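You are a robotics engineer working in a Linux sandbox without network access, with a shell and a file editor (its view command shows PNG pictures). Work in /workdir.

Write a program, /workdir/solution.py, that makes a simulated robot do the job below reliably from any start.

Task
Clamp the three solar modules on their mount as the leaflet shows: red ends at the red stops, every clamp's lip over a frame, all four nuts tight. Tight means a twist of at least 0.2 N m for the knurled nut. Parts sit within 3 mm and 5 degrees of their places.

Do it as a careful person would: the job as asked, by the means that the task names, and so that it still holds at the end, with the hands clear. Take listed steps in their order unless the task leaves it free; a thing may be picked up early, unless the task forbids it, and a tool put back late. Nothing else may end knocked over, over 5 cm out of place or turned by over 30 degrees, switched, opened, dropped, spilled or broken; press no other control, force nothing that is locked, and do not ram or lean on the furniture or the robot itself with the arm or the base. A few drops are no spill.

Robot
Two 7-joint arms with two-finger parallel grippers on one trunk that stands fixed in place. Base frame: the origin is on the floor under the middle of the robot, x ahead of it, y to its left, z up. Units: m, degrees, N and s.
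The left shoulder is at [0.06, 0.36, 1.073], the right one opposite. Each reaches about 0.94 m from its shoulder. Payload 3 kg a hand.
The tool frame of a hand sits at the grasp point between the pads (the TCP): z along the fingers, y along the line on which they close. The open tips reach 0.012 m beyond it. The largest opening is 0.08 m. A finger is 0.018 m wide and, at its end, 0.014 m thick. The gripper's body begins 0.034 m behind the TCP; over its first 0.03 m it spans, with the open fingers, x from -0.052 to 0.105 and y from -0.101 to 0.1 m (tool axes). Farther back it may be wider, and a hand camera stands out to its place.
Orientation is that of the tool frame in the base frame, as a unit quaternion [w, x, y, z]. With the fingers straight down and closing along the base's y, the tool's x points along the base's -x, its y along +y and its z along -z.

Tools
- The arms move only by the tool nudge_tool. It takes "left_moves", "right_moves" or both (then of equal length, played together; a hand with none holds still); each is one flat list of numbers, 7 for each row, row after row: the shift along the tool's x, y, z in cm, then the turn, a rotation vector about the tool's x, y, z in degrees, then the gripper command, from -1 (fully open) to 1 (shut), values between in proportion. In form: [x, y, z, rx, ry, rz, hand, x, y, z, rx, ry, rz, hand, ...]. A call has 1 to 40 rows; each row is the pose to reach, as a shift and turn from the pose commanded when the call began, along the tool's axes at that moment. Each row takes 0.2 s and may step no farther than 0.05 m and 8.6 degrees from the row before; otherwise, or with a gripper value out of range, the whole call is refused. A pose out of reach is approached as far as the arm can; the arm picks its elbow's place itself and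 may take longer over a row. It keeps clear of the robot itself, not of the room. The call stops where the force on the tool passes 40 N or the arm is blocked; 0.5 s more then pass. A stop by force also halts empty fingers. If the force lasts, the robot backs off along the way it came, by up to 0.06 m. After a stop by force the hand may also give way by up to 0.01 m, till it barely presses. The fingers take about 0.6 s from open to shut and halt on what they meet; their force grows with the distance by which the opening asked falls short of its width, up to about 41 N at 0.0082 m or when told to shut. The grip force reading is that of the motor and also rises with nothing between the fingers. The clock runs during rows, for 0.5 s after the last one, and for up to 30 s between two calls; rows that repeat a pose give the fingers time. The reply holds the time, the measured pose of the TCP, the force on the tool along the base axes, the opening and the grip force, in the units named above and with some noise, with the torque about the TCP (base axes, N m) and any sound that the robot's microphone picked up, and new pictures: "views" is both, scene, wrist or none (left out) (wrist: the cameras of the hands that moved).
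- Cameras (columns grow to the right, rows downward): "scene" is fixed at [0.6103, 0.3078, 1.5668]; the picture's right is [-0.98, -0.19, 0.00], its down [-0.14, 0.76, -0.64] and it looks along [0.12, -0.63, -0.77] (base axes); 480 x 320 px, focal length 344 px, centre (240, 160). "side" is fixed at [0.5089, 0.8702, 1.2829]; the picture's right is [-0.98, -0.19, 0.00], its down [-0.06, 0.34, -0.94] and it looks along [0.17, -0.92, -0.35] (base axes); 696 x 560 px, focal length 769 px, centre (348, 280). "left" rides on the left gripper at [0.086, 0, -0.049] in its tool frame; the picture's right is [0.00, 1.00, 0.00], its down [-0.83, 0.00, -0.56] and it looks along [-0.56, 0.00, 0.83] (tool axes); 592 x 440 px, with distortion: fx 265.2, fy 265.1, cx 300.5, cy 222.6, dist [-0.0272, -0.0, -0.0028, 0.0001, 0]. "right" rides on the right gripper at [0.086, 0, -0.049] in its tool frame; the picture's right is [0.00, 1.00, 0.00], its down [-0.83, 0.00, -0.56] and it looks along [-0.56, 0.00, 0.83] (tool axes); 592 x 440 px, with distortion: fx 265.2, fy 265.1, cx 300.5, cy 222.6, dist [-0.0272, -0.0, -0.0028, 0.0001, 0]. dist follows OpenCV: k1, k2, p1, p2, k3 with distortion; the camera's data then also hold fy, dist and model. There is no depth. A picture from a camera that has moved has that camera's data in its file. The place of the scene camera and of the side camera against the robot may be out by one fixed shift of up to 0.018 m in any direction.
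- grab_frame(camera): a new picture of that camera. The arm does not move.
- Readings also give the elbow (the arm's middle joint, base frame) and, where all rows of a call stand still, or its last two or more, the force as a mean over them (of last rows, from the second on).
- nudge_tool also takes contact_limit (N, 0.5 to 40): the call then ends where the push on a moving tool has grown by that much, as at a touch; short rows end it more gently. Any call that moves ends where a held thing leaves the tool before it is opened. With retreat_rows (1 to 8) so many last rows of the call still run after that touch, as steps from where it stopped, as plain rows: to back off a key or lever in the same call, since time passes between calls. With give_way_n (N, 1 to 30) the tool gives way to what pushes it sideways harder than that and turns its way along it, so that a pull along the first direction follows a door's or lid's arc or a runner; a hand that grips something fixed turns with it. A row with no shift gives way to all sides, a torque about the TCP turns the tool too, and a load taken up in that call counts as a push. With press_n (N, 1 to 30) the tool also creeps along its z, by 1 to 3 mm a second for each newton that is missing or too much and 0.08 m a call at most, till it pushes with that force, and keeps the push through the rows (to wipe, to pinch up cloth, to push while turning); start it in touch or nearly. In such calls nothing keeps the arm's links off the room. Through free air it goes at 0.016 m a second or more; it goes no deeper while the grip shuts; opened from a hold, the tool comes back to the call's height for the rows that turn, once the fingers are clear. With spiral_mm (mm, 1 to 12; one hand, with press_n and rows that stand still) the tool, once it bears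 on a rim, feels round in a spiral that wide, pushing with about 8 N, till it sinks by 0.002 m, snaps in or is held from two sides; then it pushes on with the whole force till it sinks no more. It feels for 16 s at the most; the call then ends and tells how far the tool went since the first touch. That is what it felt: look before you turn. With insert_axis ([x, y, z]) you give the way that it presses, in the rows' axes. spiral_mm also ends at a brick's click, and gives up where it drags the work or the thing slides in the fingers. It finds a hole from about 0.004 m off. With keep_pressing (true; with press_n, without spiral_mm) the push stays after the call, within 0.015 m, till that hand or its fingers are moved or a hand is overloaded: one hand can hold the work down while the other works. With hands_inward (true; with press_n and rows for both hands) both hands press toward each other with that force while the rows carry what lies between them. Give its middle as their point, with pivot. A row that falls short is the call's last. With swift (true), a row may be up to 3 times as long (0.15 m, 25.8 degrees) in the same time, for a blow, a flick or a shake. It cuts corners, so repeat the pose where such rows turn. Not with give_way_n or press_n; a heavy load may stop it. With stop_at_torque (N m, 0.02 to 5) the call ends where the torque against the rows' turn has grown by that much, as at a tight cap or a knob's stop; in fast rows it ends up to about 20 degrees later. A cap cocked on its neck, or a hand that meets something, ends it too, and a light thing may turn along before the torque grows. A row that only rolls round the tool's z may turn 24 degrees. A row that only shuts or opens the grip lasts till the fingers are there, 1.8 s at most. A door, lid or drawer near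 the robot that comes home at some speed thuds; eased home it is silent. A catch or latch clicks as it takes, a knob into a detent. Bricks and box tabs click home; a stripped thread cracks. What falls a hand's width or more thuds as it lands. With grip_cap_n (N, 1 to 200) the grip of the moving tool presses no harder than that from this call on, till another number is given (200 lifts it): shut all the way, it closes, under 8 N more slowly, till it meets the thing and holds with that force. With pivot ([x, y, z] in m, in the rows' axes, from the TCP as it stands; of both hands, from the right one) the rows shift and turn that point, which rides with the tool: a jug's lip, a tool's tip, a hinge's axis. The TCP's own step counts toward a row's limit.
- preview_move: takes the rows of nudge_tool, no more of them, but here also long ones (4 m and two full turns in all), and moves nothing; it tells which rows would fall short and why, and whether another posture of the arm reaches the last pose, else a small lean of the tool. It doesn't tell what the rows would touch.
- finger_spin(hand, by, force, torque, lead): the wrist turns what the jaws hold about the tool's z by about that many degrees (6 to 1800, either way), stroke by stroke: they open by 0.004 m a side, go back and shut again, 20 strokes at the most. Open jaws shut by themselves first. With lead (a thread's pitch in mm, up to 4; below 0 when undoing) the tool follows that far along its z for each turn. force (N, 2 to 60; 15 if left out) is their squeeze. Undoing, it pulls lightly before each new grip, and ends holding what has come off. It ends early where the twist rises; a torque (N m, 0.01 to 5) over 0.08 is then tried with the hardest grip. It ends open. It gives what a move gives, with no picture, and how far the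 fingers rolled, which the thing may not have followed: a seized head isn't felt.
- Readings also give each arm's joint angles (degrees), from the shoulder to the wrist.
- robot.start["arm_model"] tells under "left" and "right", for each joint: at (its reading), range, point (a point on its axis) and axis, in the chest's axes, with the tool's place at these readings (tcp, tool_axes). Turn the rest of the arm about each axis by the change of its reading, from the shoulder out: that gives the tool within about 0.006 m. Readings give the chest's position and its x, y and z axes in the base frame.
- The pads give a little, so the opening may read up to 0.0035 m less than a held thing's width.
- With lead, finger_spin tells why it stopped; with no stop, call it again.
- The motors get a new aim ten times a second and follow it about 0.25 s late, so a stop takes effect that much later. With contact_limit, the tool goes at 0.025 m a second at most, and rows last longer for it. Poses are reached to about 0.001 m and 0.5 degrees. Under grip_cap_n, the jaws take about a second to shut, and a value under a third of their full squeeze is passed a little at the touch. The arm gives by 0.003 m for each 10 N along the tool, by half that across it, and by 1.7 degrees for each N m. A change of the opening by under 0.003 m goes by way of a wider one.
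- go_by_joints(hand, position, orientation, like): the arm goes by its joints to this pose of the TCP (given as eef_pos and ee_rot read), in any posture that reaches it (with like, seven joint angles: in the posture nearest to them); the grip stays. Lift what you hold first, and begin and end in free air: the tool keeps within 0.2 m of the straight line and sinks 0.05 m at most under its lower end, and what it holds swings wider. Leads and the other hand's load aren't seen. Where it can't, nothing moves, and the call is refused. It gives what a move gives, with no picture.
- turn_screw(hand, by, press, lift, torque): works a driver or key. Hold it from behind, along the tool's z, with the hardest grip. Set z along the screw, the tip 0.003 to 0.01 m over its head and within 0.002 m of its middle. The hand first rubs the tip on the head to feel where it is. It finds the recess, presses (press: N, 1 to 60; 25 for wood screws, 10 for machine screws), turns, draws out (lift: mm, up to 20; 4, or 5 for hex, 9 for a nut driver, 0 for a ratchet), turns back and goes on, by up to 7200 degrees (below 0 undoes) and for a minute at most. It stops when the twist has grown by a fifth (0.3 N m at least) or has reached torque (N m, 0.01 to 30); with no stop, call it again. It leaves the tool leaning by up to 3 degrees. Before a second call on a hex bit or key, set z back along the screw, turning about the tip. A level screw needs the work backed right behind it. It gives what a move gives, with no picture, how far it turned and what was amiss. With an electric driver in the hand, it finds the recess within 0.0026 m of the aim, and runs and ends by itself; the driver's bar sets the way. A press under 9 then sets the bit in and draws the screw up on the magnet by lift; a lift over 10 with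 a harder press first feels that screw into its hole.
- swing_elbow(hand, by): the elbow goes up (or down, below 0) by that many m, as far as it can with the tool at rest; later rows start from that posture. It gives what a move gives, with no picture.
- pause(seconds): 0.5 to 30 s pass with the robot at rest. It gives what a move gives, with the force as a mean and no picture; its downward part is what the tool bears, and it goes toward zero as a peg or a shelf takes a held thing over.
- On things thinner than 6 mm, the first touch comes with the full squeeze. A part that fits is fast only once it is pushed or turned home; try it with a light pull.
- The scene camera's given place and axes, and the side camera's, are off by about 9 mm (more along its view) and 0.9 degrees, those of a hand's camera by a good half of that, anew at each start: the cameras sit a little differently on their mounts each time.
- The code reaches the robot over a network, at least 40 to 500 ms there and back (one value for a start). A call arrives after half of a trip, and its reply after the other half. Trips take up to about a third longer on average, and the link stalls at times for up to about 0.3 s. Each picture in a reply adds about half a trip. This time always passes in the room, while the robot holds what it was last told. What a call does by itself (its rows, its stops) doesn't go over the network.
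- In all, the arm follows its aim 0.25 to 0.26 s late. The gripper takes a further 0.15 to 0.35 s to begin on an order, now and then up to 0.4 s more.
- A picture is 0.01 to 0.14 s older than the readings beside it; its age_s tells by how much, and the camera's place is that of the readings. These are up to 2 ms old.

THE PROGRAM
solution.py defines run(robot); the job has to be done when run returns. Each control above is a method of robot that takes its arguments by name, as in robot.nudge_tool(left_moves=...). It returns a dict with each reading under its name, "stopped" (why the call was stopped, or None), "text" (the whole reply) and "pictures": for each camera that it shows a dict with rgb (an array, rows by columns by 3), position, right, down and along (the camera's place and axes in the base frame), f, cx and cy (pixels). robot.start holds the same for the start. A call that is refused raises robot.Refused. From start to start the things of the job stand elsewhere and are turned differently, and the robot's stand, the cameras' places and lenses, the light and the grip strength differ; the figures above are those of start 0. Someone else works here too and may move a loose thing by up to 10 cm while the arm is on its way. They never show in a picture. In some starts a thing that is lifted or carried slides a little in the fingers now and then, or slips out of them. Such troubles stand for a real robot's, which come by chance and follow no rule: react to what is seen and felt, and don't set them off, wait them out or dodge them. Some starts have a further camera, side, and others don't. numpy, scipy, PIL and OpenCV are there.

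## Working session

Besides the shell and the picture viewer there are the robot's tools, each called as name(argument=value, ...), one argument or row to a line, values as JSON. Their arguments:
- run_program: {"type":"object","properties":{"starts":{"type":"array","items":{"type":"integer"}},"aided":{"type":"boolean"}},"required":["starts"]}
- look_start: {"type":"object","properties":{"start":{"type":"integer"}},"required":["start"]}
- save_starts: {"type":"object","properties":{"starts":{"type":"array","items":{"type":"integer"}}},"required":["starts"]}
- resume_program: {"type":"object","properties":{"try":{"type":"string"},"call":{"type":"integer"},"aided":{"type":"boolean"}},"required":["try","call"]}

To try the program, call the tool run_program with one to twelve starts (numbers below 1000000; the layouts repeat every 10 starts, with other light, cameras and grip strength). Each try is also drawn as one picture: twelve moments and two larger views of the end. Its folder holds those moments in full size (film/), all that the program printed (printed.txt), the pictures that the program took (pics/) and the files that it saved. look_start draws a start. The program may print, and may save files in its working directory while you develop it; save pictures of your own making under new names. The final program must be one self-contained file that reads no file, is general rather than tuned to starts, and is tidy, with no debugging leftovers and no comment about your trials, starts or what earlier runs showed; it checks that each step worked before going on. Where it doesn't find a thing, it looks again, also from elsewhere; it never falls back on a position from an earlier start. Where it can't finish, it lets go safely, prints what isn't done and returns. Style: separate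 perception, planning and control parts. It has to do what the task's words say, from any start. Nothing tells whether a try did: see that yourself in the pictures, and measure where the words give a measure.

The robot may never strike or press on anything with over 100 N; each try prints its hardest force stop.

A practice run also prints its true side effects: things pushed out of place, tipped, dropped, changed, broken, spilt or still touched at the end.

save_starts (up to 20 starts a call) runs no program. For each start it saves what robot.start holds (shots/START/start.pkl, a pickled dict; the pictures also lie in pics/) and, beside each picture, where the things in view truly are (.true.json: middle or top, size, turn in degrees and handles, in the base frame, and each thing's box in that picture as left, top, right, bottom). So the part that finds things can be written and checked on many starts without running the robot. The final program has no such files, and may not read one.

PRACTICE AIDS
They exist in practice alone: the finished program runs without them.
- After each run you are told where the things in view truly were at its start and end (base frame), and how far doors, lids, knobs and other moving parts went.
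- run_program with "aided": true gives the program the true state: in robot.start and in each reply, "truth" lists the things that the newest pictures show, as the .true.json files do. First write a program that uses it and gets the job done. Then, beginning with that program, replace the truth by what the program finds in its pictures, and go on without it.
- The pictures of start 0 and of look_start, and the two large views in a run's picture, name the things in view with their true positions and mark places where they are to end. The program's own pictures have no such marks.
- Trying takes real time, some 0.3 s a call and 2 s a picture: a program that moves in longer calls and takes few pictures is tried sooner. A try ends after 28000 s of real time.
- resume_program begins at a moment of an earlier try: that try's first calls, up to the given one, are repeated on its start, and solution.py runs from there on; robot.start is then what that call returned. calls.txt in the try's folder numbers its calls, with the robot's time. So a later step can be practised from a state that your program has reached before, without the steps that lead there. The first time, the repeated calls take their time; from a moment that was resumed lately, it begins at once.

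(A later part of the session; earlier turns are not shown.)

```bash
cd /workdir; cat src/e_check.py src/f_plan.py
```

```text
def in_plain_sight(view, part, screens):
    outline = Outline(view, part.kind.shape, part.pose, screens)
    return outline.share > 0.7 and view.sharpness(part.pose.p) > 0.05


def best_fit(views, kind, starts, loose, screens=()):
    return Part(kind, *max((fit_pose(views, kind.shape, pose, loose, screens=screens) for pose in starts),
                           key=lambda fit: fit[1]))


def found_again(view, part, screens):
    """A known part as a closer picture shows it, or None where it isn't there."""
    starts = [slide_into_place(view, part.kind.shape, part.pose @ Pose(R=about_z(turn)), reach, screens)[0]
              for reach, turn in ((0.004, 0), (0.012, -2), (0.012, 2))]
    again = best_fit([view], part.kind, starts, LYING_FLAT, screens)
    return again if again.score > part.kind.good_fit - 0.05 else None


IN_FINGERS = np.array([0.003, 0.0005, 0.0015, 0.5, 4, 0.5])


def held_part(view, kind, expected):
    """The part between the fingers, posed in the tool frame; it can slide and turn only along the pads."""
    view = copy.copy(view)
    view.tool = Pose()
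    slid = []
    for sag, turn in itertools.product((0, 0.003), (0, -5, 5, -11, 11, -18, 18) if kind is MODULE else (0, -5, 5)):
        start = Pose([0, 0, sag], about_y(turn)) @ expected
        pose, score = slide_into_place(view, kind.shape, start, 0.009)
        slid.append((score, start.shifted((pose.p - start.p) * [1, 0, 0])))
    starts = [pose for _, pose in sorted(slid, key=lambda start: -start[0])[:4]]
    stayed, moved = (best_fit([view], kind, poses, IN_FINGERS) for poses in ([expected], starts))
    return moved if moved.score > stayed.score + 0.08 else stayed


ON_THE_MOUNT = np.array([0.003, 0.003, 0.002, 3, 3, 6])


def placed_part(views, kind, goal, screens):
    """The part that lies at or near its place on the mount."""
    return Part(kind, *fit_pose(views, kind.shape, goal, ON_THE_MOUNT, (5, 3, 2, 2), screens))


# ============================================================================
# Planning
# ============================================================================

SIDES = ("right", "left")
SHOULDERS = {"right": np.array([0.06, -0.36, 1.073]), "left": np.array([0.06, 0.36, 1.073])}
ARM_LENGTH = 0.716  # from the shoulder to the wrist, with the elbow not quite straight
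WRIST_BACK, WRIST_ASIDE = 0.207, 0.088
WRIST = Solids([Solid(np.vstack([ring(0.045, -0.066, 8), ring(0.075, -0.025, 8), ring(0.075, 0.06, 8)]))])
YAW_RANGES = {"right": (-113, 190), "left": (-190, 113)}  # of the tool, against its bearing from the shoulder
CARRY_HEIGHT = 0.096  # of the TCP over the table; what it holds then clears the studs


def tool_axes(yaw, lean=0):
    """Fingers down and closing across the heading `yaw`, their tips leaned toward that heading."""
    return about_z(yaw) @ about_y(-lean) @ FINGERS_DOWN


def wrist_point(side, tool):
    axis = tool.R[:, 2]
    flange = tool.p - WRIST_BACK * axis
    inward = SHOULDERS[side] - flange
    return flange + WRIST_ASIDE * unit(inward - (inward @ axis) * axis)


def overreach(side, tool):
    return np.linalg.norm(wrist_point(side, tool) - SHOULDERS[side]) - ARM_LENGTH


def yaw_range(side, point):
    x, y, _ = point - SHOULDERS[side]
    return np.degrees(np.arctan2(y, x)) + np.array(YAW_RANGES[side])


def tool_yaw(side, tool):
    """The tool's yaw, counted so that the wrist never has to turn through its stop."""
    middle = yaw_range(side, tool.p).mean()
    return middle + wrap(np.degrees(np.arctan2(-tool.R[0, 1], tool.R[1, 1])) - middle)


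def reaches(side, tool, spare=0.0):
    low, high = yaw_range(side, tool.p)
    return overreach(side, tool) < -spare and low <= tool_yaw(side, tool) <= high


def within_reach(side, tool):
    """The pose, drawn toward the shoulder as far as the arm's length needs."""
    inward = unit((SHOULDERS[side] - tool.p) * [1, 1, 0])
    return tool.shifted(1.1 * max(overreach(side, tool), 0) * inward)


def sweep(side, start, end):
    """Poses from one to the other, closely spaced."""
    first, last = tool_yaw(side, start), tool_yaw(side, end)
    lean = about_z(-first) @ start.R
    change = rotation_vector(about_z(-last) @ end.R @ lean.T)
    count = int(max(np.linalg.norm(end.p - start.p) / 0.03, np.hypot(last - first, np.linalg.norm(change)) / 6.5)) + 1
    return [within_reach(side, Pose(start.p + share * (end.p - start.p),
                                    about_z(first + share * (last - first)) @ rotation(share * change) @ lean))
            for share in np.arange(1, count) / count] + [end]


@cache
def hand_solids(opening):
    return Solids(finger_solids(opening) + HAND_BODY)


def room_solids(table):
    """Space to keep out of: the wall on the right, the furniture on the left and the leaning leaflet."""
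    room = Solids([box((table.near - 0.3, 0.6), (table.right - 0.2, table.right - 0.004), (-0.1, 0.8)),
                   box((table.near + 0.19, 0.6), (table.left + 0.078, table.left + 0.5), (-0.1, 0.235)),
                   box((table.near + 0.27, 0.6), (table.left + 0.026, table.left + 0.1), (0.118, 0.15))])
    width = span(0, LEAFLET_WIDTH + 0.02)
    leaflet = np.vstack([corners((-0.004, 0.25), width, [0]), corners((0.12, 0.25), width, [0.28])])
    return room.placed(table.frame) + [Solid(table.leaflet.place(leaflet))]


@dataclass(eq=False)
class Place:
    """Where a part is to end."""
    name: str
    kind: Kind
    pose: Pose
    filled: bool = False

    @property
    def body(self):
        return self.kind.shape.solids, self.pose


def lay_out(mount, red):
    """The places in the leaflet's order: modules, mid clamps, end clamps, nuts."""
    def place(number, kind, y, z, yaw):
        return Place(f"{kind.name} {number + 1}", kind, mount @ Pose([0, y, z], about_z(yaw)))

    tops = [END_CLAMP.height, MODULE.height + LIP_THICKNESS]
    tops += tops[::-1]
    return ([place(i, MODULE, SLOTS[i], MODULE.height, 0 if red[i] > 0 else 180) for i in (1, 0, 2)]
            + [place(i - 1, MID_CLAMP, STUDS[i], tops[i], 90) for i in (1, 2)]
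            + [place(i // 3, END_CLAMP, STUDS[i], tops[i], -90 * np.sign(STUDS[i])) for i in (3, 0)]
            + [place(i, NUT, STUDS[i], tops[i] + NUT.height, 0) for i in (1, 2, 0, 3)])


class Scene:
    """What is known of the workplace."""

    def __init__(self, mount, table):
        self.mount, self.table = mount, table
        self.fixed = Solids(room_solids(table) + MOUNT.solids.placed(mount))
        self.places, self.loose = [], []

    @property
    def level(self):
        return self.table.frame.p[2]

    def screens(self, without=None):
        """The mount and what is on it."""
        return [(MOUNT.solids, self.mount)] + [place.body for place in self.filled if place is not without]

    def space_with(self, things):
        solids = Solids(self.fixed)
        for thing in things:
            solids += thing.kind.shape.solids.placed(thing.pose)
        return Space(solids, self.level)

    @property
    def filled(self):
        return [place for place in self.places if place.filled]

    def space(self, without=None):
        return self.space_with(self.filled + [part for part in self.loose if part is not without])

    def in_the_way(self, part):
        """Whether a part lies where the modules are to go."""
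        x, y, _ = np.abs(self.mount.local(part.middle))
        return x < RAILS[2][1] and y < RAIL_LENGTH / 2


@dataclass
class Space:
    """The obstacles at one moment."""
    solids: Solids
    level: float

    def gap(self, side, tool, opening, load=None):
        """How far the hand, and the part that it may hold, stay from everything."""
        gap = min(self.solids.gap(hand_solids(round(opening, 3)), tool),
                  self.solids.gap(WRIST, Pose(wrist_point(side, tool))),
                  tool.place(HAND_BODY.corners)[..., 2].min() - self.level)
        return min(gap, self.solids.gap(load.kind.shape.solids, tool @ load.pose)) if load else gap

    def above(self, tool, extra=0.0):
        """The pose raised to carrying height."""
        return tool.raised(max(self.level + CARRY_HEIGHT + extra - tool.p[2], 0))

    def open_from_above(self, side, tool, opening, margin):
        top = self.above(tool)
        return all(self.gap(side, Pose(point, tool.R), opening) > margin for point in np.linspace(tool.p, top.p, 5))


def route(scene, side, start, goal, opening, load=None):
    """The legs of a free way from one pose to another: up, across and down. None where there is none."""
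    space = scene.space()
    for extra in (0.0, 0.04, 0.12):
        first, last = (within_reach(side, space.above(pose, extra)) for pose in (start, goal))
        margin = min(0.009, *(space.gap(side, pose, opening, load) - 0.001 for pose in (first, last, goal)))
        front = scene.table.frame.place([-0.2, 0, CARRY_HEIGHT + extra + 0.04])
        for detour in ([], [Pose(first.p, last.R)], [Pose(last.p, first.R)], [Pose(front, first.R), Pose(front, last.R)]):
            stops = [first, *detour, last]
            legs = [sweep(side, *pair) for pair in zip(stops, stops[1:])]
            if all(overreach(side, pose) < 0.002 and space.gap(side, pose, opening, load) > margin
                   for leg in legs for pose in leg):
                return [[first], *legs, [goal]]
    return None


def viewpoint(scene, side, camera, target, azimuth, pitch, distance):
    """A free pose of the tool whose camera looks at the target about so: `pitch` is counted from straight down."""
    along = camera.given.R[:, 2]
    built_in = np.degrees(np.arctan2(-along[0], along[2]))
    space = scene.space()
    for ease in np.linspace(0, 1, 6):
        axes = tool_axes(azimuth * (1 - 0.5 * ease), pitch + 12 * ease - built_in)
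        tool = Pose(target - axes @ ((distance + 0.08 * ease) * along + camera.given.p), axes)
        if reaches(side, tool) and space.gap(side, tool, WIDEST_OPENING) > 0.02:
            return tool
    return None


@dataclass(eq=False)
class Grasp:
    """A way to hold a kind of part."""
    tool: Pose  # in the part's frame, before the fingers close
    held: Pose  # the part in the tool frame, once they have lined it up
    width: float
    skew: float
    cost: float
    fits_mount: bool


def grips_along(kind):
    """Where the fingers may close on a part: turn, offset, cost, and whether it can go on the mount so."""
    if kind is MODULE:
        offsets = ((0.024, 0, True), (0.034, 2, True), (0.043, 4, True), (0.004, 0, False), (0.057, 10, False))
        return [(turn, sign * offset, *rest) for turn in (0, 180) for sign in (-1, 1) for offset, *rest in offsets]
    turns = range(0, 360, 12 if kind is NUT else 90)
    awkward = [kind is not NUT and turn % 180 == 90 for turn in turns]
    return [(turn, offset, 8 * across + 15 * bool(offset), not across and not offset)
            for turn, across in zip(turns, awkward) for offset in (0, -0.005, 0.005)]


@cache
def grasps_of(kind):
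    """All ways to hold an upright part, the best first. Fingers that come askew line the part up as they close."""
    middle, size = kind.bounds
    skews = {MODULE: range(-20, 21, 10), NUT: [0]}.get(kind, range(-40, 41, 10))
    grasps = []
    for (turn, offset, cost, fits), lean in itertools.product(grips_along(kind), range(-48, 49, 6)):
        sine, cosine = np.sin(np.radians(lean)), np.cos(np.radians(lean))
        rise = TIP_LENGTH * cosine + FINGER_WIDTH / 2 * abs(sine) - kind.grip_depth
        hand = Pose([-0.007 * sine, 0, rise], tool_axes(0, lean))
        spot = Pose([0 if fits else middle[0], 0, 0], about_z(turn)) @ Pose([offset, 0, 0])
        held = (spot @ hand).inverse()
        lowest = hand.place(HAND_BODY.corners)[..., 2].min() + kind.height
        if lowest < 0.002 or HAND_BODY.gap(kind.shape.solids, held) < 0.003:
            continue
        width = size[0] if turn % 180 == 90 else size[1]
        for skew in skews:
            fits_mount = fits and not skew and abs(lean) <= (24 if kind is MODULE else 0)
            grasps.append(Grasp(spot @ Pose(R=about_z(skew)) @ hand, held, width, skew,
                                cost + 0.6 * abs(lean) + 0.9 * abs(skew), fits_mount))
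    return sorted(grasps, key=lambda grasp: grasp.cost)


@dataclass
class Move:
    """One pick and where it leads: to its place on the mount, or to a spot on the table."""
    side: str
    part: Part
    grasp: Grasp
    opening: float
    cost: float
    spot: Pose = None

    @property
    def tool(self):
        return self.part.pose @ self.grasp.tool


# Each finger's play before it closes, the least gap to other things, and the cost of making do with these.
ROOM_TO_GRIP = ((0.011, 0.008, 0), (0.007, 0.004, 6), (0.004, 0.0015, 18), (0.004, -0.001, 50))
LEFT_ARM_COST = 30
RELEASE_PLAY = 0.0033
FIRST_TURN, STROKE = 96, 288


def picks(space, side, part, grasps, yaw_now=0.0):
    """The moves by which this hand can take a part, about the best first."""
    for grasp in grasps:
        tool = part.pose @ grasp.tool
        if not reaches(side, tool, 0.001):
            continue
        askew = np.radians(abs(grasp.skew))
        width = grasp.width / np.cos(askew) + FINGER_WIDTH * np.tan(askew)
        for play, margin, cost in ROOM_TO_GRIP:
            opening = min(width + 2 * play, WIDEST_OPENING)
            if space.gap(side, tool, opening) > margin and space.open_from_above(side, tool, opening, margin):
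                cost += grasp.cost + 0.02 * abs(tool_yaw(side, tool) - yaw_now)
                yield Move(side, part, grasp, opening, cost)
                break


def stroke_range(side, point):
    """The yaws between which the hand turns a nut, from where a tightening stroke ends to where it begins."""
    return yaw_range(side, point).mean() + np.array([-STROKE / 2, STROKE / 2])


def seat_pose(space, side, place, held, width):
    """The tool's pose at which a part held so sits in its place, or None where the hand can't be there."""
    if place.kind is NUT:
        tool = place.pose @ held.inverse()
        turns = [stroke_range(side, tool.p)[0] + FIRST_TURN - tool_yaw(side, tool)]
    else:
        turns = np.arange(0, 360, place.kind.period)
    tools = [place.pose @ Pose(R=about_z(turn)) @ held.inverse() for turn in turns]
    for tool in sorted(tools, key=lambda tool: abs(tool_yaw(side, tool) - yaw_range(side, tool.p).mean())):
        if reaches(side, tool) and space.open_from_above(side, tool, width + 2 * RELEASE_PLAY, -0.001):
            return tool
    return None


def cheapest(moves):
    """The best of moves that come about the best first."""
    best = None
    for move in moves:
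        if best and move.grasp.cost > best.cost:
            break
        best = move if best is None or move.cost < best.cost else best
    return best


def fitting_grasps(space, side, place):
    """The grasps in which this hand can bring a part into a place."""
    return [grasp for grasp in grasps_of(place.kind)
            if grasp.fits_mount and seat_pose(space, side, place, grasp.held, grasp.width)]


def free_spots(scene, space, kind, start):
    """Poses on the table in front of and beside the mount with room all round, the nearest to `start` first."""
    table = scene.table
    points = Grid(table.frame, (table.near + 0.04, 0), (table.right + 0.14, table.left - 0.04), 0.02).points(kind.height)
    turns = (0, -30, 30, -60, 60, -90, 90) if kind.period else (0,)
    spots = [(np.linalg.norm(point - start.p) + 0.0005 * abs(turn), point, turn)
             for point in points.reshape(-1, 3) for turn in turns]
    cramped = []
    for _, point, turn in sorted(spots, key=lambda spot: spot[0]):
        spot = Pose(point, about_z(start.yaw + turn))
        if not scene.in_the_way(Part(kind, spot)) and table.bare(spot.place(kind.shape.solids.corners), 0.02).all():
            gap = space.solids.gap(kind.shape.solids, spot)
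            if gap > (0.02 if kind is MODULE else 0.036):
                yield spot
            elif gap > 0.012:
                cramped.append(spot)
    yield from cramped


def landing(scene, space, side, load, width, start, handy):
    """A free spot at which this hand can put its load down, and for which `handy` holds."""
    for spot in free_spots(scene, space, load.kind, start):
        tool = spot @ load.pose.inverse()
        if (reaches(side, tool, 0.01) and handy(spot)
                and space.open_from_above(side, tool, width + 2 * RELEASE_PLAY, 0.006)):
            return spot
    return None


class Planner:
    """Chooses the next move in the scene as it is now."""

    def __init__(self, scene, yaws):
        self.scene, self.yaws = scene, yaws
        self.space = cache(lambda part=None: scene.space(without=part))
        self.fitting = cache(lambda side, place: fitting_grasps(scene.space_with(scene.filled), side, place))

    def ranked(self, parts, grasps):
        """The best pick of each part by each hand, the best first."""
        moves = (cheapest(picks(self.space(part), side, part, grasps(side, part), self.yaws[side]))
                 for part in parts for side in SIDES)
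        return sorted(filter(None, moves), key=lambda move: move.cost + LEFT_ARM_COST * (move.side == "left"))

    def direct(self, place, parts):
        """A move of one of the parts into the place."""
        moves = self.ranked(parts, lambda side, part: self.fitting(side, place))
        return next((move for move in moves if move.cost < ROOM_TO_GRIP[-1][2]), None)

    def relay(self, parts):
        """A move of one of the parts to a spot from which it is easily taken to the mount."""
        for move in self.ranked(parts, lambda side, part: grasps_of(part.kind)):
            kind, space = move.part.kind, self.space(move.part)
            place = next(place for place in self.scene.places[::-1] if place.kind is kind)
            place = next((place for place in self.scene.places if place.kind is kind and not place.filled), place)

            def handy(spot):
                return any(pick.cost < 5 for side in SIDES
                           for pick in picks(space, side, Part(kind, spot), self.fitting(side, place)[:8]))

            move.spot = landing(self.scene, space, move.side, Part(kind, move.grasp.held), move.grasp.width,
                                move.part.pose, handy)
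            if move.spot:
                return move
        return None

    def urgent(self):
        """The parts that the finished mount would cover or bar the way to."""
        finished = self.scene.space_with(self.scene.places)

        def barred(part):
            moves = (move for side in SIDES for move in picks(finished, side, part, grasps_of(part.kind)))
            return not any(move.cost - move.grasp.cost < ROOM_TO_GRIP[2][2] for move in moves)

        return [part for part in self.scene.loose
                if part.kind is not MODULE and (self.scene.in_the_way(part) or barred(part))]

    def next_move(self, place, only=None):
        """The best move toward filling a place, or None; with `only`, the best one for that part."""
        scene = self.scene
        urgent = self.urgent() if place.kind is MODULE else []
        if only:
            return (only.kind is place.kind and self.direct(place, [only])) or self.relay([only])
        parts = [part for part in scene.loose if part.kind is place.kind]
        beside_urgent = [part for part in parts if any(part.pose.apart(other.pose)[0] < 0.17 for other in urgent)]
        return (self.relay(urgent) or self.direct(place, beside_urgent) or self.relay(beside_urgent)
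                or self.direct(place, parts) or self.relay(parts))
```

```bash
cd /workdir; cat src/g_arm.py src/h_job.py
```

```text
# ============================================================================
# Control
# ============================================================================

class Setback(Exception):
    """A step has not worked."""


class Link:
    """The robot and its newest reading."""

    def __init__(self, robot):
        self.robot, self.reading = robot, robot.start

    def nudge(self, **arguments):
        try:
            self.reading = self.robot.nudge_tool(**arguments)
        except self.robot.Refused as refusal:
            raise Setback(f"the robot refused a move: {refusal}") from refusal
        return self.reading["stopped"]


def grip_for(opening):
    return float(np.clip(1 - 2 * opening / WIDEST_OPENING, -1, 1))


SHUT = 1.0
MOST_ROWS, ROW_TURN, ROW_ROLL = 40, 7.5, 24
LIGHT_TOUCH = 6


class Arm:
    """One arm with its gripper and camera. `load` is the part it holds, posed in the tool frame."""

    def __init__(self, link, side):
        self.link, self.side = link, side
        self.grip = grip_for(self.opening)
        self.camera = Camera(link.reading["pictures"][side], self.pose)
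        self.load, self.load_width = None, 0.0

    def read(self, name):
        return self.link.reading[f"{self.side}_{name}"]

    @property
    def pose(self):
        return Pose(self.read("eef_pos"), Rotation.from_quat(np.roll(self.read("ee_rot"), -1)).as_matrix())

    @property
    def opening(self):
        return self.read("opening")

    @property
    def yaw(self):
        return tool_yaw(self.side, self.pose)

    def row(self, shift=(0, 0, 0), turn=(0, 0, 0)):
        return [*(100 * np.asarray(shift)), *turn, self.grip]

    def play(self, rows, **options):
        """Runs rows and tells whether they were stopped; a load that is lost on the way is a setback."""
        stopped = self.link.nudge(**{f"{self.side}_moves": [float(value) for row in rows for value in row]}, **options)
        if self.load and self.opening < 0.4 * self.load_width:
            name, self.load = self.load.kind.name, None
            raise Setback(f"a {name} slipped out of the fingers")
        return stopped

    def follow(self, poses, step=0.035, **options):
        """Goes through the poses and comes to rest; tells whether it was stopped."""
        poses = list(poses)
        while poses:
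            origin, last, rows = self.pose.inverse(), np.zeros(6), []
            while poses and len(rows) < MOST_ROWS - 2:
                ahead = origin @ poses[0]
                way = np.r_[ahead.p, rotation_vector(ahead.R)] - last
                if rows and np.linalg.norm((last + way)[3:]) > 165:
                    break
                count = int(max(np.linalg.norm(way[:3]) / step, np.linalg.norm(way[3:]) / ROW_TURN)) + 1
                last = last + way / count
                rows.append(self.row(last[:3], last[3:]))
                if count == 1:
                    poses.pop(0)
            stopped = self.play(rows + 2 * rows[-1:], **options)
            if stopped:
                return stopped
        return None

    def go(self, poses, step=0.035, **options):
        stopped = self.follow(poses, step, **options)
        if stopped:
            raise Setback(f"the {self.side} arm was stopped: {stopped}")

    def feel_to(self, pose, step=0.005):
        """Goes slowly, no farther than to a touch; tells whether there was one."""
        return bool(self.follow([pose], step, contact_limit=LIGHT_TOUCH))

    def settle(self, pose):
        """Takes out what is left of the way to a pose in free air."""
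        for _ in range(4):
            distance, angle = self.pose.apart(pose)
            if (distance < 0.0004 and angle < 0.3) or self.feel_to(pose):
                return

    def rise(self, height):
        """Lifts the hand straight up, gently at first."""
        start = self.pose
        if height > 0.002:
            self.go([within_reach(self.side, start.raised(height * share)) for share in (0.06, 0.2, 0.4, 0.7, 1)])

    def look(self):
        self.play([self.row()], views="wrist")
        return View(self.link.reading["pictures"][self.side], self.camera, self.pose, self.opening)

    def set_grip(self, grip):
        self.grip = grip
        self.play(3 * [self.row()])

    def let_go(self):
        self.load = None
        self.set_grip(grip_for(self.load_width + 2 * RELEASE_PLAY))

    def wiggle_down(self):
        """Presses lightly and feels round for the way in."""
        self.play(2 * [self.row()], press_n=5, spiral_mm=3, insert_axis=[float(v) for v in -self.pose.R[2]])

    def roll_rows(self, start, end, advance=0.0, step=ROW_ROLL):
        count = max(int(np.ceil(abs(end - start) / step - 1e-9)), 1)
        return [self.row((0, 0, advance), (0, 0, angle)) for angle in np.linspace(start, end, count + 1)[1:]]


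def lower_into_seat(arm, seat, tolerance):
    """Lowers a held part until it rests, feeling round where it catches; tells whether it came home."""
    arm.feel_to(seat.raised(-0.002), step=0.003)
    for _ in range(2):
        if arm.pose.p[2] - seat.p[2] > tolerance:
            arm.wiggle_down()
    return abs(arm.pose.p[2] - seat.p[2]) <= tolerance


THREAD_LEAD = 0.001
THREAD_LENGTH = 0.0062  # a nut set on its stud stands this far over its seat
AROUND_NUT, ON_NUT = grip_for(0.033), grip_for(0.022)
SEATED_TWIST, TIGHT_TWIST = 0.1, 0.25


def new_grip_rows(arm, back, grip, advance=0.0):
    """Rows that open, roll back and close on the nut again."""
    arm.grip = AROUND_NUT
    rows = [arm.row()] + arm.roll_rows(0, -back) + [arm.row((0, 0, advance), (0, 0, -back))]
    arm.grip = grip
    return rows + [arm.row((0, 0, advance), (0, 0, -back))]


def run_nut_down(arm, stud):
    """Spins the nut, stroke by stroke, until it meets the clamp or has had more turns than that takes."""
    end, start = stroke_range(arm.side, stud)
    arm.load = None
    arm.play(arm.roll_rows(0, arm.yaw - end), stop_at_torque=SEATED_TWIST)
    arm.set_grip(AROUND_NUT)
    arm.settle(Pose(np.r_[stud[:2], arm.pose.p[2]], tool_axes(arm.yaw)))
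    advance = THREAD_LEAD * STROKE / 360
    for _ in range(int(THREAD_LENGTH / advance) + 3):
        back = start - arm.yaw
        rows = new_grip_rows(arm, back, ON_NUT, advance)
        if arm.play(rows + arm.roll_rows(-back, STROKE - back, advance), stop_at_torque=SEATED_TWIST):
            return


def tighten_nut(arm, stud):
    """Twists the nut with the full grip; tells whether the wrist felt it tight."""
    end, start = stroke_range(arm.side, stud)
    for _ in range(3):
        back = max(end + 200 - arm.yaw, 0)
        rows = new_grip_rows(arm, back, SHUT)
        arm.play(rows + 3 * rows[-1:])
        arm.play(arm.roll_rows(0, 48, step=12))
        twists = []
        for _ in range(22):
            arm.play(arm.roll_rows(0, 6, step=3))
            twists.append(arm.read("moment")[2])
            if np.sum(np.array(twists[-7:]) > TIGHT_TWIST) >= 3:
                return True
    return False


PARKED = {"left": Pose([0.42, 0.33, 1.10], FINGERS_DOWN), "right": Pose([0.45, -0.42, 1.05], FINGERS_DOWN)}
OVERVIEWS = [Pose([0.60, -0.27, 1.02], FINGERS_DOWN), Pose([0.62, -0.10, 1.04], tool_axes(10)),
             Pose([0.55, -0.35, 1.08], tool_axes(0, 12))]

# Looks: the target's x and y in the mount's frame, then azimuth, pitch and distance of the camera.
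MOUNT_LOOKS = {"right": [(0, 0, 65, 34, 0.21), (0, 0, 0, 26, 0.19), (0, 0, -65, 34, 0.21)],
               "left": [(-0.03, 0.07, -40, 44, 0.25), (-0.03, 0.11, -90, 40, 0.25), (-0.03, 0.1, -5, 40, 0.25)]}
RIGHT_LOOKS = [(-0.13, -0.25, -10, 20, 0.26), (0.02, -0.26, -10, 28, 0.26)]
LEFT_LOOKS = [(-0.13, 0, 0, 15, 0.24), (-0.13, 0.23, 15, 22, 0.26), (0.02, 0.24, 25, 42, 0.27), (0, 0, 0, 55, 0.22)]
SURVEY = RIGHT_LOOKS + MOUNT_LOOKS["right"] + LEFT_LOOKS

MOST_SETBACKS, MOST_MOVES = 12, 60
IN_PLACE = 0.0026, 4.3


class Job:
    def __init__(self, robot):
        link = Link(robot)
        self.arms = {side: Arm(link, side) for side in SIDES}
        self.arm = self.arms["right"]
        self.scene = None

    # ---- moving about

    def travel(self, goal, opening=None):
        arm = self.arm
        legs = route(self.scene, arm.side, arm.pose, goal, max(arm.opening, opening or 0), arm.load)
        if legs is None:
            raise Setback(f"the {arm.side} hand found no free way")
        if opening:
            arm.grip = grip_for(opening)
        path = []
        for leg in legs:
            distance, angle = leg[-1].apart(path[-1] if path else arm.pose)
            if distance > 0.002 or angle > 1:
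                path += leg + leg[-1:]
        arm.go(path[:-1])

    def rise(self):
        self.arm.rise(self.scene.level + CARRY_HEIGHT - self.arm.pose.p[2])

    def park(self):
        self.travel(PARKED[self.arm.side], WIDEST_OPENING)

    def use(self, side):
        """Makes this arm the working one, with the other out of the way."""
        if side != self.arm.side:
            self.park()
            self.arm = self.arms[side]
        if self.arm.camera.wood is None:
            views = self.tour(MOUNT_LOOKS[side])
            if calibrate(views, self.scene.mount, True, self.scene.screens()[1:])[1] < 0.4:
                raise Setback(f"the {side} camera doesn't show the mount clearly")
            learn_wood(views, self.scene.mount)

    # ---- looking

    def tour(self, looks, swing=0):
        views = []
        for x, y, azimuth, pitch, distance in looks:
            target = self.scene.mount.place([x, y, -RAIL_HEIGHT * (abs(y) > 0.15 or abs(x) > 0.1)])
            tool = viewpoint(self.scene, self.arm.side, self.arm.camera, target, azimuth + swing, pitch, distance)
            if tool:
                self.travel(tool, WIDEST_OPENING)
                views.append(self.arm.look())
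        return views

    def get_to_know_the_workplace(self):
        left, arm = self.arms["left"], self.arm
        left.go(sweep("left", left.pose, PARKED["left"]))
        for swing, overview in zip((0, 15, -15), OVERVIEWS):
            arm.go(sweep("right", arm.pose, overview))
            first = arm.look()
            mount, score = rough_mount(first)
            if score < 0.4:
                continue
            learn_wood([first], mount)
            self.scene = Scene(mount, find_table([first], mount))
            views = [first] + self.tour(SURVEY, swing)
            mount, share = calibrate(views, mount)
            red = red_sides(views, mount)
            if share > 0.5 and all(red):
                learn_wood(views, mount)
                self.scene = Scene(mount, find_table(views, mount))
                self.scene.places = lay_out(mount, red)
                self.scene.loose = find_parts(views, self.scene.table, mount)
                return
        raise Setback("the mount was not found")

    def search(self, swing):
        """Looks over the whole table again."""
        self.use("right")
        scene = self.scene
        scene.loose = find_parts(self.tour(SURVEY, swing), scene.table, scene.mount, scene.filled)

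    def look_around(self, point, target=None):
        """Brings the loose parts near a point up to date from where the hand is."""
        scene, arm = self.scene, self.arm
        view = arm.look()
        held = [Part(arm.load.kind, arm.pose @ arm.load.pose)] if arm.load else []
        screens = scene.screens() + [part.body for part in held]
        for part in list(scene.loose):
            if part is target or in_plain_sight(view, part, screens):
                again = found_again(view, part, screens)
                if again is None:
                    scene.loose.remove(part)
                elif part is target:
                    part.pose = again.pose
        scene.loose += find_parts([view], scene.table, scene.mount, scene.loose + scene.filled + held,
                                  scene.table.frame.local(point), 0.15)
        return view

    def misfit(self, views, place):
        """What is wrong with the part in a place, or None."""
        part = placed_part(views, place.kind, place.pose, self.scene.screens(without=place))
        error = place.pose.inverse() @ part.pose
        turn = error.tilt if place.kind is NUT else np.linalg.norm(rotation_vector(error.R))
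        if part.score < 0.3:
            return "is not to be seen in its place"
        if np.linalg.norm(error.p) > IN_PLACE[0] or turn > IN_PLACE[1]:
            return f"lies {1000 * np.linalg.norm(error.p):.0f} mm and {turn:.0f} degrees off its place"
        return None

    # ---- handling the parts

    def planner(self):
        return Planner(self.scene, {side: arm.yaw for side, arm in self.arms.items()})

    def close_in(self, move, place):
        """Hovers over a part and looks; gives the move as it is best then, or None where the part has gone."""
        for _ in range(3):
            self.use(move.side)
            self.travel(self.scene.space().above(move.tool), move.opening)
            self.look_around(move.part.pose.p, move.part)
            if move.part not in self.scene.loose:
                return None
            move = self.planner().next_move(place, only=move.part)
            if move is None:
                return None
            distance, angle = self.arm.pose.apart(self.scene.space().above(move.tool))
            if move.side == self.arm.side and distance < 0.025 and angle < 20:
                break
        self.use(move.side)
        self.travel(self.scene.space().above(move.tool), move.opening)
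        return move

    def pick(self, move):
        arm, tool, kind = self.arm, move.tool, move.part.kind
        arm.feel_to(tool.raised(0.035))
        arm.settle(tool.raised(0.035))
        arm.feel_to(tool)
        if arm.pose.p[2] - tool.p[2] > kind.grip_depth - 0.0035:
            raise Setback(f"the fingers met something on their way to a {kind.name}")
        arm.set_grip(SHUT)
        self.scene.loose.remove(move.part)
        arm.load_width = arm.opening
        if abs(arm.opening - move.grasp.width) > 0.005:
            raise Setback(f"the fingers did not close on a {kind.name}")
        miss = arm.pose.inverse() @ tool
        arm.load = Part(kind, Pose(miss.p * [1, 0, 1], about_y(rotation_vector(miss.R)[1])) @ move.grasp.held)
        self.check_hold(arm.look())
        self.rise()

    def check_hold(self, view):
        held_part(view, self.arm.load.kind, self.arm.load.pose)

    def set_down(self, spot):
        arm, scene = self.arm, self.scene
        kind = arm.load.kind
        self.travel(scene.space().above(spot @ arm.load.pose.inverse()))
        self.check_hold(self.look_around(spot.p))
        tool = spot @ arm.load.pose.inverse()
        arm.feel_to(tool.raised(0.008))
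        arm.feel_to(tool.raised(-0.008), step=0.002)
        scene.loose.append(Part(kind, spot))
        arm.let_go()
        self.rise()

    def fit(self, place):
        """Brings the held part into its place."""
        arm, scene, kind = self.arm, self.scene, place.kind
        space = scene.space_with(scene.filled)
        seat = seat_pose(space, arm.side, place, arm.load.pose, arm.load_width)
        if seat is None:
            raise Setback(f"the hand can't bring this {kind.name} to its place")
        self.travel(space.above(seat))
        self.check_hold(arm.look())
        first_touch = BLOCK_HEIGHT if kind is MODULE else STUD_HEIGHT - scene.mount.local(place.pose.p)[2] + kind.height
        arm.feel_to(seat.raised(first_touch + 0.005))
        arm.settle(seat.raised(first_touch + 0.005))
        if not lower_into_seat(arm, seat.raised(THREAD_LENGTH * (kind is NUT)), 0.0016 if kind is MODULE else 0.0035):
            raise Setback(f"{place.name} did not go home")
        if kind is NUT:
            run_nut_down(arm, place.pose.p)
            tight = tighten_nut(arm, place.pose.p)
            arm.set_grip(AROUND_NUT)
        else:
            arm.let_go()
        place.filled = True
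        self.rise()
        fault = self.misfit([arm.look()], place)
        if fault:
            print(place.name, fault)

    def step_toward(self, place):
        move = self.planner().next_move(place)
        if move is None:
            raise Setback(f"no {place.kind.name} was found within reach")
        move = self.close_in(move, place)
        if move:
            self.pick(move)
            if move.spot:
                self.set_down(move.spot)
            else:
                self.fit(place)

    def free_the_hand(self):
        """Puts down what the hand holds and lifts it clear."""
        arm = self.arm
        if arm.load:
            self.rise()
            spot = landing(self.scene, self.scene.space(), arm.side, arm.load, arm.load_width,
                           arm.pose @ arm.load.pose, lambda spot: True)
            self.set_down(spot)
        elif arm.grip > grip_for(arm.opening + 0.001):
            arm.let_go()
        self.rise()

    # ---- the whole job

    def do(self):
        self.get_to_know_the_workplace()
        setbacks = 0
        for _ in range(MOST_MOVES):
            place = next((place for place in self.scene.places if not place.filled), None)
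            if place is None:
                break
            try:
                self.step_toward(place)
            except Setback as setback:
                print(setback)
                setbacks += 1
                if setbacks > 3:
                    raise
                self.free_the_hand()
                self.search(15 * (-1) ** setbacks)
        self.use("right")
        views = self.tour(MOUNT_LOOKS["right"])
        for place in self.scene.places:
            fault = self.misfit(views, place)
            if fault:
                print(place.name, fault)
        self.park()


def run(robot):
    job = Job(robot)
    try:
        job.do()
    except Setback as setback:
        print("Not finished:", setback)
```

```bash
cd /workdir; cat dev/recorder.py dev/t_ik.py dev/lg.py dev/t_plan.py dev/xh.py dev/x1.py dev/t_held.py dev/common.py; ls runs | tail -30; ls runs/015_start107
```

```text
# ---------------- development only ----------------
import pickle as _pk, time as _tm, traceback as _tb
_LOG, _TR = [], open('trace.txt', 'w')
_STATE = dict(link=None, truth={})
def _t(*a):
    print('%4d %6.1f' % (len(_LOG), _STATE['link'].reading['clock'] if _STATE['link'] else 0), *a, file=_TR, flush=True)
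def _r(v, n=1): return np.round(np.asarray(v, float), n).tolist()
def _pose(P): return '%s yaw %.1f tilt %.1f' % (_r(P.p, 4), P.yaw, P.tilt)
class _Rec:
    def __init__(s, robot): s.r = robot; s.start = robot.start; s.Refused = robot.Refused; _LOG.append(({}, s.pack(robot.start)))
    def pack(s, rep):
        rep = dict(rep); rep.pop('text', None)
        rep['pictures'] = {k: dict(v, rgb=cv2.imencode('.png', np.asarray(v['rgb'], np.uint8))[1]) for k, v in (rep.get('pictures') or {}).items()}
        return rep
    def nudge_tool(s, **kw):
        rep = s.r.nudge_tool(**kw); _LOG.append((kw, s.pack(rep)))
        side = 'left' if 'left_moves' in kw else 'right'
        odd = [k for k in rep if 'reach' in k or 'sound' in k or 'heard' in k]
        if rep['stopped'] or odd or 'press_n' in kw:
            _t('   call', {k: v for k, v in kw.items() if 'moves' not in k}, rep[side + '_eef_pos'], 'F', rep[side + '_ft_force'], 'o', rep[side + '_opening'], (rep['stopped'] or '')[:110], [(k, rep[k]) for k in odd])
        return rep
def _wrap(owner, name, show):
    f = owner[name] if isinstance(owner, dict) else getattr(owner, name)
    def g(*a, **k):
        t0 = _tm.process_time(); out = f(*a, **k)
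        try:
            s = show(out, *a, **k)
            if s: _t(name, s, '(%.1fs)' % (_tm.process_time() - t0) if _tm.process_time() - t0 > 2 else '')
        except Exception as e: _t(name, 'trace error', repr(e))
        return out
    owner.__setitem__(name, g) if isinstance(owner, dict) else setattr(owner, name, g)
def _move(m): return m and '%s %s %s -> tool yaw %.0f lean %.0f skew %d off %.0f open %.0f cost %.0f %s' % (m.side, m.part.kind.name, _pose(m.part.pose), tool_yaw(m.side, m.tool), 180 - m.tool.tilt, m.grasp.skew, m.grasp.tool.p[0] * 1000, m.opening * 1000, m.cost, 'RELAY ' + _pose(m.spot) if m.spot else '')
def _err(E): return '%s mm %s deg' % (_r(E.p * 1000), _r(rotation_vector(E.R)))
_G = globals(); _EV = []
_wrap(_G, 'calibrate', lambda o, views, *a, **k: '%s share %.2f error %s' % (_pose(o[0]), o[1], _r(views[0].camera.error * ([1000] * 3 + [1] * 3), 2)))
_wrap(_G, 'rough_mount', lambda o, *a: '%s %.2f' % (_pose(o[0]), o[1]))
_wrap(_G, 'find_table', lambda o, *a: '%s leaflet %s' % (_r([o.near, o.right, o.left], 3), _pose(o.leaflet)))
_wrap(_G, 'find_parts', lambda o, *a, **k: o and '; '.join('%s %s %.0f/%.0f %.2f' % (p.kind.name[:3], _r(p.pose.p, 3), p.pose.yaw, p.pose.tilt, p.score) for p in o))
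_wrap(_G, 'found_again', lambda o, v, part, *a: None if o and o.pose.apart(part.pose)[0] < 0.002 else '%s %s -> %s' % (part.kind.name, _pose(part.pose), o and _pose(o.pose)))
def _held(o, view, kind, expected, *a):
    _EV.append(('held', len(_LOG) - 1, kind.name, expected.p, expected.R, view.camera.error))
    return '%s %.2f %s' % (kind.name, o.score, _err(Pose(o.pose.p - expected.p, o.pose.R @ expected.R.T)))
_wrap(_G, 'held_part', _held)
def _placed(o, views, kind, goal, *a):
    _EV.append(('placed', len(_LOG) - 1, kind.name, goal.p, goal.R, views[0].camera.error))
    return '%s %.2f %s' % (kind.name, o.score, _err(Pose(o.pose.p - goal.p, o.pose.R @ goal.R.T)))
_wrap(_G, 'placed_part', _placed)
_wrap(Planner, 'next_move', lambda o, s, place, only=None: '%s%s: %s' % (place.name, ' (again)' if only else '', _move(o)))
_wrap(_G, 'lower_into_seat', lambda o, arm, seat, *a, **k: '%s off %s' % (o, _r((arm.pose.p - seat.p) * 1000)))
_wrap(_G, 'run_nut_down', lambda o, arm, stud: 'off %s yaw %.0f' % (_r((arm.pose.p - stud) * 1000), arm.yaw))
def _tight(o, arm, stud):
    M = []
    for kw, rep in _LOG[::-1]:
        if len(kw.get(arm.side + '_moves', [])) != 14: break
        M.append(rep[arm.side + '_moment'][2])
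    _STATE.setdefault('tw', []).append(sorted(M)[-2] if len(M) > 1 else None)
    return '%s grip %s %s' % (o, arm.read('finger_force'), M[::-1])
_wrap(_G, 'tighten_nut', _tight)
_wrap(Job, 'pick', lambda o, job, move: 'width %.4f force %s held %s' % (job.arm.load_width, job.arm.read('finger_force'), _r((job.arm.load.pose.p - move.grasp.held.p) * 1000)))
_init = Link.__init__
def _linit(s, robot): _init(s, robot); _STATE['link'] = s
Link.__init__ = _linit
_print = print
def print(*a, **k):
    if 'file' not in k: _t('PRINT', *a)
    _print(*a, **k)
_jinit = Job.__init__
def _ji(s, robot): _jinit(s, robot); _STATE['job'] = s
Job.__init__ = _ji
_run = run
def run(robot):
    try: _run(_Rec(robot))
    except Exception: print(_tb.format_exc()[-900:])
    finally:
        sc = _STATE['job'].scene
        _pk.dump(dict(log=_LOG, events=_EV, errors={s: a.camera.error for s, a in _STATE['job'].arms.items()},
                      world=sc and (sc.mount.p, sc.mount.R, sc.table.near, sc.table.right, sc.table.left, sc.table.leaflet.p, sc.table.leaflet.R)), open('log.pkl', 'wb'))
        print('end', _STATE['link'].reading['clock'], 'twists', _STATE.get('tw'))
from lg import *
np.set_printoptions(linewidth=200,suppress=True,precision=1)
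class Model:
    def __init__(s,m,chest):
        s.at=np.array(m['at']);s.pt=np.array(m['point'])+chest;s.ax=unit(np.array(m['axis']));s.tool=Pose(np.array(m['tcp'])+chest,Rotation.from_matrix(np.array(m['tool_axes']).T).as_matrix());s.range=np.array(m['range'])
    def fk(s,q):
        T=Pose();P=[];A=[]
        Rs=Rotation.from_rotvec(s.ax*(q-s.at)[:,None],degrees=True).as_matrix()
        for p,a,R in zip(s.pt,s.ax,Rs):
            P.append(T.place(p));A.append(T.R@a);T=T@Pose(p-R@p,R)
        return T@s.tool,np.array(P),np.array(A)
    def jac(s,q):
        T,P,A=s.fk(q);return T,np.vstack([np.cross(A,T.p-P).T,A.T]),P,A
    def step(s,q,goal,W=np.ones(7)):
        for _ in range(3):
            T,J,_,_=s.jac(q);e=np.r_[goal.p-T.p,np.radians(rotation_vector(goal.R@T.R.T))]
            q=q+np.degrees(W*(J.T@np.linalg.solve((J*W)@J.T+1e-6*np.eye(6),e)))
        return q
def rowsof(kw,prev,side='right'):
    r=np.array(kw[side+'_moves']).reshape(-1,7);t=toolof(prev,side)
    return [t@Pose(x[:3]/100,rotation(x[3:6])) for x in r]
if __name__=='__main__':
  X=lg(int(sys.argv[1]));L=X['log'];M=Model(L[0][1]['arm_model']['right'],np.array([0,0,1.073]))
  for i in range(int(sys.argv[2]),int(sys.argv[3])):
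    kw,rep=L[i]
    if 'right_moves' not in kw or rep['stopped']: continue
    q0=np.array(L[i-1][1]['right_joint angles']);q=q0.copy();rows=rowsof(kw,L[i-1][1])
    for g in rows: q=M.step(q,g)
    q1=np.array(rep['right_joint angles'])
    if len(rows)>2: print(i,len(rows),q1,'dq3 %.1f pred %.1f'%(q1[2]-q0[2],q[2]-q0[2]),'yaw %.0f'%tool_yaw('right',toolof(rep,'right')), (M.fk(q1)[0].p-toolof(rep,'right').p)*1000)
from common import *
S=load(); globals().update({k:v for k,v in vars(S).items() if not k.startswith('__')})
def q2R(q): return Rotation.from_quat([q[1],q[2],q[3],q[0]]).as_matrix()
def run_dir(n): return n if '/' in str(n) else os.path.dirname(sorted(glob.glob('/workdir/runs/*_start%s/log.pkl'%n))[-1])
def lg(n): return pickle.load(open(run_dir(n)+'/log.pkl','rb'))
def toolof(rep,side): return Pose(rep[side+'_eef_pos'],q2R(rep[side+'_ee_rot']))
def picof(rep,side):
    p=dict(rep['pictures'][side]);p['rgb']=cv2.imdecode(p['rgb'],1);return p
def sideof(kw): return 'left' if 'left_moves' in kw else 'right'
def camof(X,side):
    r0=X['log'][0][1];c=Camera(picof(r0,side),toolof(r0,side));c.correct(X['errors'][side]);return c
def viewof(X,i,cam=None):
    kw,rep=X['log'][i];side=sideof(kw)
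    return View(picof(rep,side),cam or camof(X,side),toolof(rep,side),rep[side+'_opening'])
def draw(v,outs,sc=2):
    im=cv2.resize(v.rgb.astype(np.uint8),None,fx=sc,fy=sc,interpolation=cv2.INTER_CUBIC)
    for o in outs:
        for p,s in zip(o.pixels,o.shades):
            x,y=np.round((p+0.5)*sc-0.5).astype(int); cv2.circle(im,(x,y),1 if sc>2 else 0,{-1:(0,255,0),0:(255,255,0),1:(0,255,255)}[int(s)],-1)
    return np.ascontiguousarray(im[::-1,::-1])
def crop(v,outs,p,r=40,sc=4):
    im=draw(v,outs,sc);c=v.project(p);h,w=im.shape[:2];x,y=w-int(c[0]*sc),h-int(c[1]*sc)
    im=cv2.copyMakeBorder(im,r*sc,r*sc,r*sc,r*sc,0);return np.ascontiguousarray(im[y:y+2*r*sc,x:x+2*r*sc])
def arms(n,a,b):
    for i,(kw,rep) in list(enumerate(lg(n)['log']))[a:b]:
        s=sideof(kw);t=toolof(rep,s)
        print(i,rep['clock'],s[0],t.p.round(3),'yaw %.0f lean %.0f'%(tool_yaw(s,t),180-t.tilt),'elbow',np.round(rep[s+'_elbow'],2),np.round(rep[s+'_joint angles']).astype(int),'o %.3f'%rep[s+'_opening'],(rep.get('stopped') or '')[:60])
if __name__=='__main__': arms(*map(int,sys.argv[1:]))
from common import *
S=load('abcdef'); globals().update({k:v for k,v in vars(S).items() if not k.startswith('__')})
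W=pickle.load(open('dev/worlds.pkl','rb'));K={k.name:k for k in KINDS}
def mkscene(w):
    M=Pose(w[0],w[1]);sc=Scene(M,Table(M.raised(-0.03),w[2],w[3],w[4],Pose(w[5],w[6])))
    sc.places=lay_out(M,[1,-1,1]);sc.loose=[Part(K[n],Pose(p,R)) for n,p,R in w[7]];return sc
def desc(m):
    t=m.tool;lean=np.degrees(np.arccos(-t.R[2,2]))
    return '%s %s@%s yaw%.0f lean%.0f skew%d off%.0f op%.0f c%.0f'%(m.side[0],m.part.kind.name[:3],m.part.pose.p[:2].round(2),tool_yaw(m.side,t),lean,m.grasp.skew,m.grasp.tool.p[0]*1000,m.opening*1000,m.cost)+(' -> %s/%.0f'%(m.spot.p[:2].round(2),wrap(m.spot.yaw-m.part.pose.yaw)) if m.spot else '')
def simulate(sc,verbose=True):
    yaws={'left':0,'right':0};cur={'right':Pose([0.6,-0.27,1.0],FINGERS_DOWN),'left':Pose([0.42,0.33,1.1],FINGERS_DOWN)};out=[];ok=True
    for place in sc.places:
        for it in range(8):
            t0=time.time()
            m=Planner(sc,yaws).next_move(place)
            dt=time.time()-t0
            if m is None: out.append('NONE %s %s %.1fs'%(place.name,[p.pose.p[:2].round(3) for p in sc.loose if p.kind is place.kind],dt));ok=False;break
            sp=sc.space();r1=route(sc,m.side,cur[m.side],sp.above(m.tool),m.opening)
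            sc.loose.remove(m.part);sp=sc.space()
            g=m.spot@m.grasp.held.inverse() if m.spot else seat_pose(sp,m.side,place,m.grasp.held,m.grasp.width)
            r2=route(sc,m.side,sp.above(m.tool),sp.above(g),m.grasp.width,Part(m.part.kind,m.grasp.held))
            cur[m.side]=sp.above(g);yaws[m.side]=tool_yaw(m.side,g)
            if m.cost>9 or m.spot or not r1 or not r2 or dt>3: out.append(desc(m)+' routes %s %s %.1fs'%(r1 and len(r1),r2 and len(r2),dt))
            ok&=bool(r1 and r2)
            if m.spot: sc.loose.append(Part(m.part.kind,m.spot))
            else: place.filled=True;break
    return ok,out
if __name__=='__main__':
    for f,w in W.items():
        if not f[-10:-8].startswith('t'): continue
        t0=time.time();ok,out=simulate(mkscene(w));print(f[-15:-8],ok,'%.0fs'%(time.time()-t0));[print('    ',o) for o in out]

class X:
    def __init__(s, arm, stud):
        s.arm = arm; s.link = arm.link; s.robot = arm.link.robot; s.stud = stud
    def nut(s):
        t = s.arm.pose.p
        near = lambda k: [x['yaw'] for x in s.link.reading.get('truth', []) if k in x['name'] and np.linalg.norm(np.array(x['centre'][:2]) - t[:2]) < 0.02]
        return near('nut') + near('clamp')
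    def say(s, tag):
        a = s.arm
        print(tag, 'yaw %.0f' % a.yaw, 'o %.1f' % (1000 * a.opening), 'F', *np.round(a.read('ft_force')).astype(int), 'Mz', a.read('moment')[2], 'STOP' if s.link.reading['stopped'] else '', *s.nut(), file=s.out, flush=True)
    out = open('x.txt', 'w')
    def regrip(s, dx=0, dz=0, tilt=0, yaw=150, **k):
        a = s.arm
        a.set_grip(grip_for(0.036))
        a.go([Pose(s.stud + [0, 0, 0.001], tool_axes(a.yaw))])
        a.play(a.roll_rows(0, a.yaw - yaw))
        a.go([Pose(s.stud + [0, 0, 0.001 + dz], tool_axes(yaw)) @ Pose([dx, 0, 0], about_x(tilt))])
        a.grip = SHUT; a.play(6 * [a.row()], **k)
    def turn(s, by, step, **k):
        a = s.arm; o = a.pose.inverse(); c = Pose(s.stud)
        rows = []
        for t in np.arange(step, by + 0.1, step):
            P = o @ c @ Pose(R=about_z(-t)) @ c.inverse() @ a.pose
            rows.append(a.row(P.p, rotation_vector(P.R)))
        a.play(rows, **k)
_lay = lay_out
def lay_out(mount, red):
    P = _lay(mount, red); return [P[5], P[10], P[6], P[9]]
_N = [0]
def tighten_nut(arm, stud):
    _N[0] += 1
    x = X(arm, stud); x.say('start')
    try: (first if _N[0] == 1 else second)(x, arm)
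    except Exception as e: print('ERR', repr(e), file=x.out, flush=True)
    arm.load_width = 0.025
    return True
def spin(x, **k):
    r = x.robot.finger_spin(hand='right', **k); x.link.reading = r; x.arm.grip = grip_for(0.033)
    print([l for l in r['text'].split('\n') if not l.startswith(('left', 'right_', 'chest', 'truth'))], file=x.out); x.say('spin')
def first(x, a):
    x.regrip(); x.say('grip %s' % a.read('finger_force'))
    for i in range(14):
        a.play(a.roll_rows(0, 6, step=3)); x.say('s')
    for th in (0.2, 0.25, 0.3, 0.4):
        x.regrip()
        a.play(a.roll_rows(0, 120, step=4), stop_at_torque=th); x.say('slow %.2f' % th)
    for th in (0.25, 0.3, 0.4):
        x.regrip()
        a.play(a.roll_rows(0, 216, step=24), stop_at_torque=th); x.say('fast %.2f' % th)
    for k in (dict(), dict(dz=0.005), dict(dz=-0.004), dict(dx=0.005), dict(dx=0.008), dict(dx=-0.008), dict(tilt=5)):
        x.regrip(**k); x.say('  g'); x.turn(90, 6); x.say(str(k))
def second(x, a):
    x.regrip(yaw=60); spin(x, by=120, force=15, torque=0.25, lead=1)
    spin(x, by=120, force=60, torque=0.3, lead=1)
    spin(x, by=360, force=60, torque=1.0)
    for i in range(2):
        x.regrip(); a.play(a.roll_rows(0, 216, step=24)); x.say('fast')
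    for i in range(2):
        x.regrip(); a.play(a.roll_rows(0, 150, step=25), swift=True); x.say('swift')
    for i in range(2):
        x.regrip(); a.play(a.roll_rows(0, 120, step=3)); x.say('slow')
    x.regrip(); a.play(a.roll_rows(0, 90, step=6), press_n=8); x.say('press')
from lg import *
np.set_printoptions(linewidth=220,suppress=True,precision=1)
KN={k.name:k for k in (MODULE,MID_CLAMP,END_CLAMP,NUT)}
def cases(ns):
  for n in ns:
    X=lg(n)
    for ev in X['events']:
        if ev[0]!='held': continue
        _,i,name,p,R,err=ev;kw,rep=X['log'][i];s=sideof(kw);cam=camof(X,s);cam.correct(err)
        v=viewof(X,i,cam);kind=KN[name];exp=Pose(p,R);mid=v.tool.place(exp.place(kind.bounds[0]))
        c=[x for x in rep.get('truth',[]) if x['name']==name and np.linalg.norm(x['centre']-mid)<0.015]
        yield n,i,v,kind,exp,(c[0] if c else None)
if __name__=='__main__':
  S={}
  for n,i,v,kind,exp,tr in cases([glob.glob("../runs/015_start%d"%n)[0] for n in range(100,112)]):
    if not tr: continue
    f=held_part(v,kind,exp);T=v.tool.local(tr['centre'])
    e0=(exp.place(kind.bounds[0])-T)*1000;e1=(f.pose.place(kind.bounds[0])-T)*1000
    tilt=(v.tool@f.pose).tilt
    S.setdefault(kind.name,[]).append([*e0,*e1,tilt,tr['tilt'],f.score])
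    if np.abs(e0).max()>1.9 or np.abs(e1).max()>2 or abs(tilt-tr['tilt'])>2.5 or f.score<0.4: print(n[-3:],i,kind.name[:7],'exp',e0,'fit',e1,'tilt %.1f true %d'%(tilt,tr['tilt']),'sc %.2f'%f.score,'lean %.0f'%(180-v.tool.tilt))
  np.set_printoptions(precision=2)
  for k,a in S.items(): a=np.array(a);print(k,len(a),'mean',a.mean(0),'sd',a.std(0))
import sys,glob,pickle,time,os
sys.path.insert(0,'/workdir/dev')
from showlog import montage,label
def load(parts=None):
    ns={'__name__':'sol'}
    import types
    m=types.ModuleType('sol');sys.modules['sol']=m
    for f in sorted(glob.glob('/workdir/src/[a-z]_*.py')):
        if parts and os.path.basename(f)[0] not in parts: continue
        exec(compile(open(f).read(),f,'exec'),m.__dict__)
    return m
LOGS=sorted(glob.glob('/workdir/runs/01[34]*/log.pkl'))
014_start3
014_start30
014_start4
014_start46
014_start5
014_start58
014_start6
014_start69
014_start7
014_start9
015_start100
015_start101
015_start102
015_start103
015_start104
015_start105
015_start106
015_start107
015_start108
015_start109
015_start110
015_start111
016_start103
016_start107
016_start108
016_start109
017_start107
018_start110
019_start100
019_start110
calls.txt
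film
film.png
log.pkl
pics
printed.txt
solution.py
trace.txt
```

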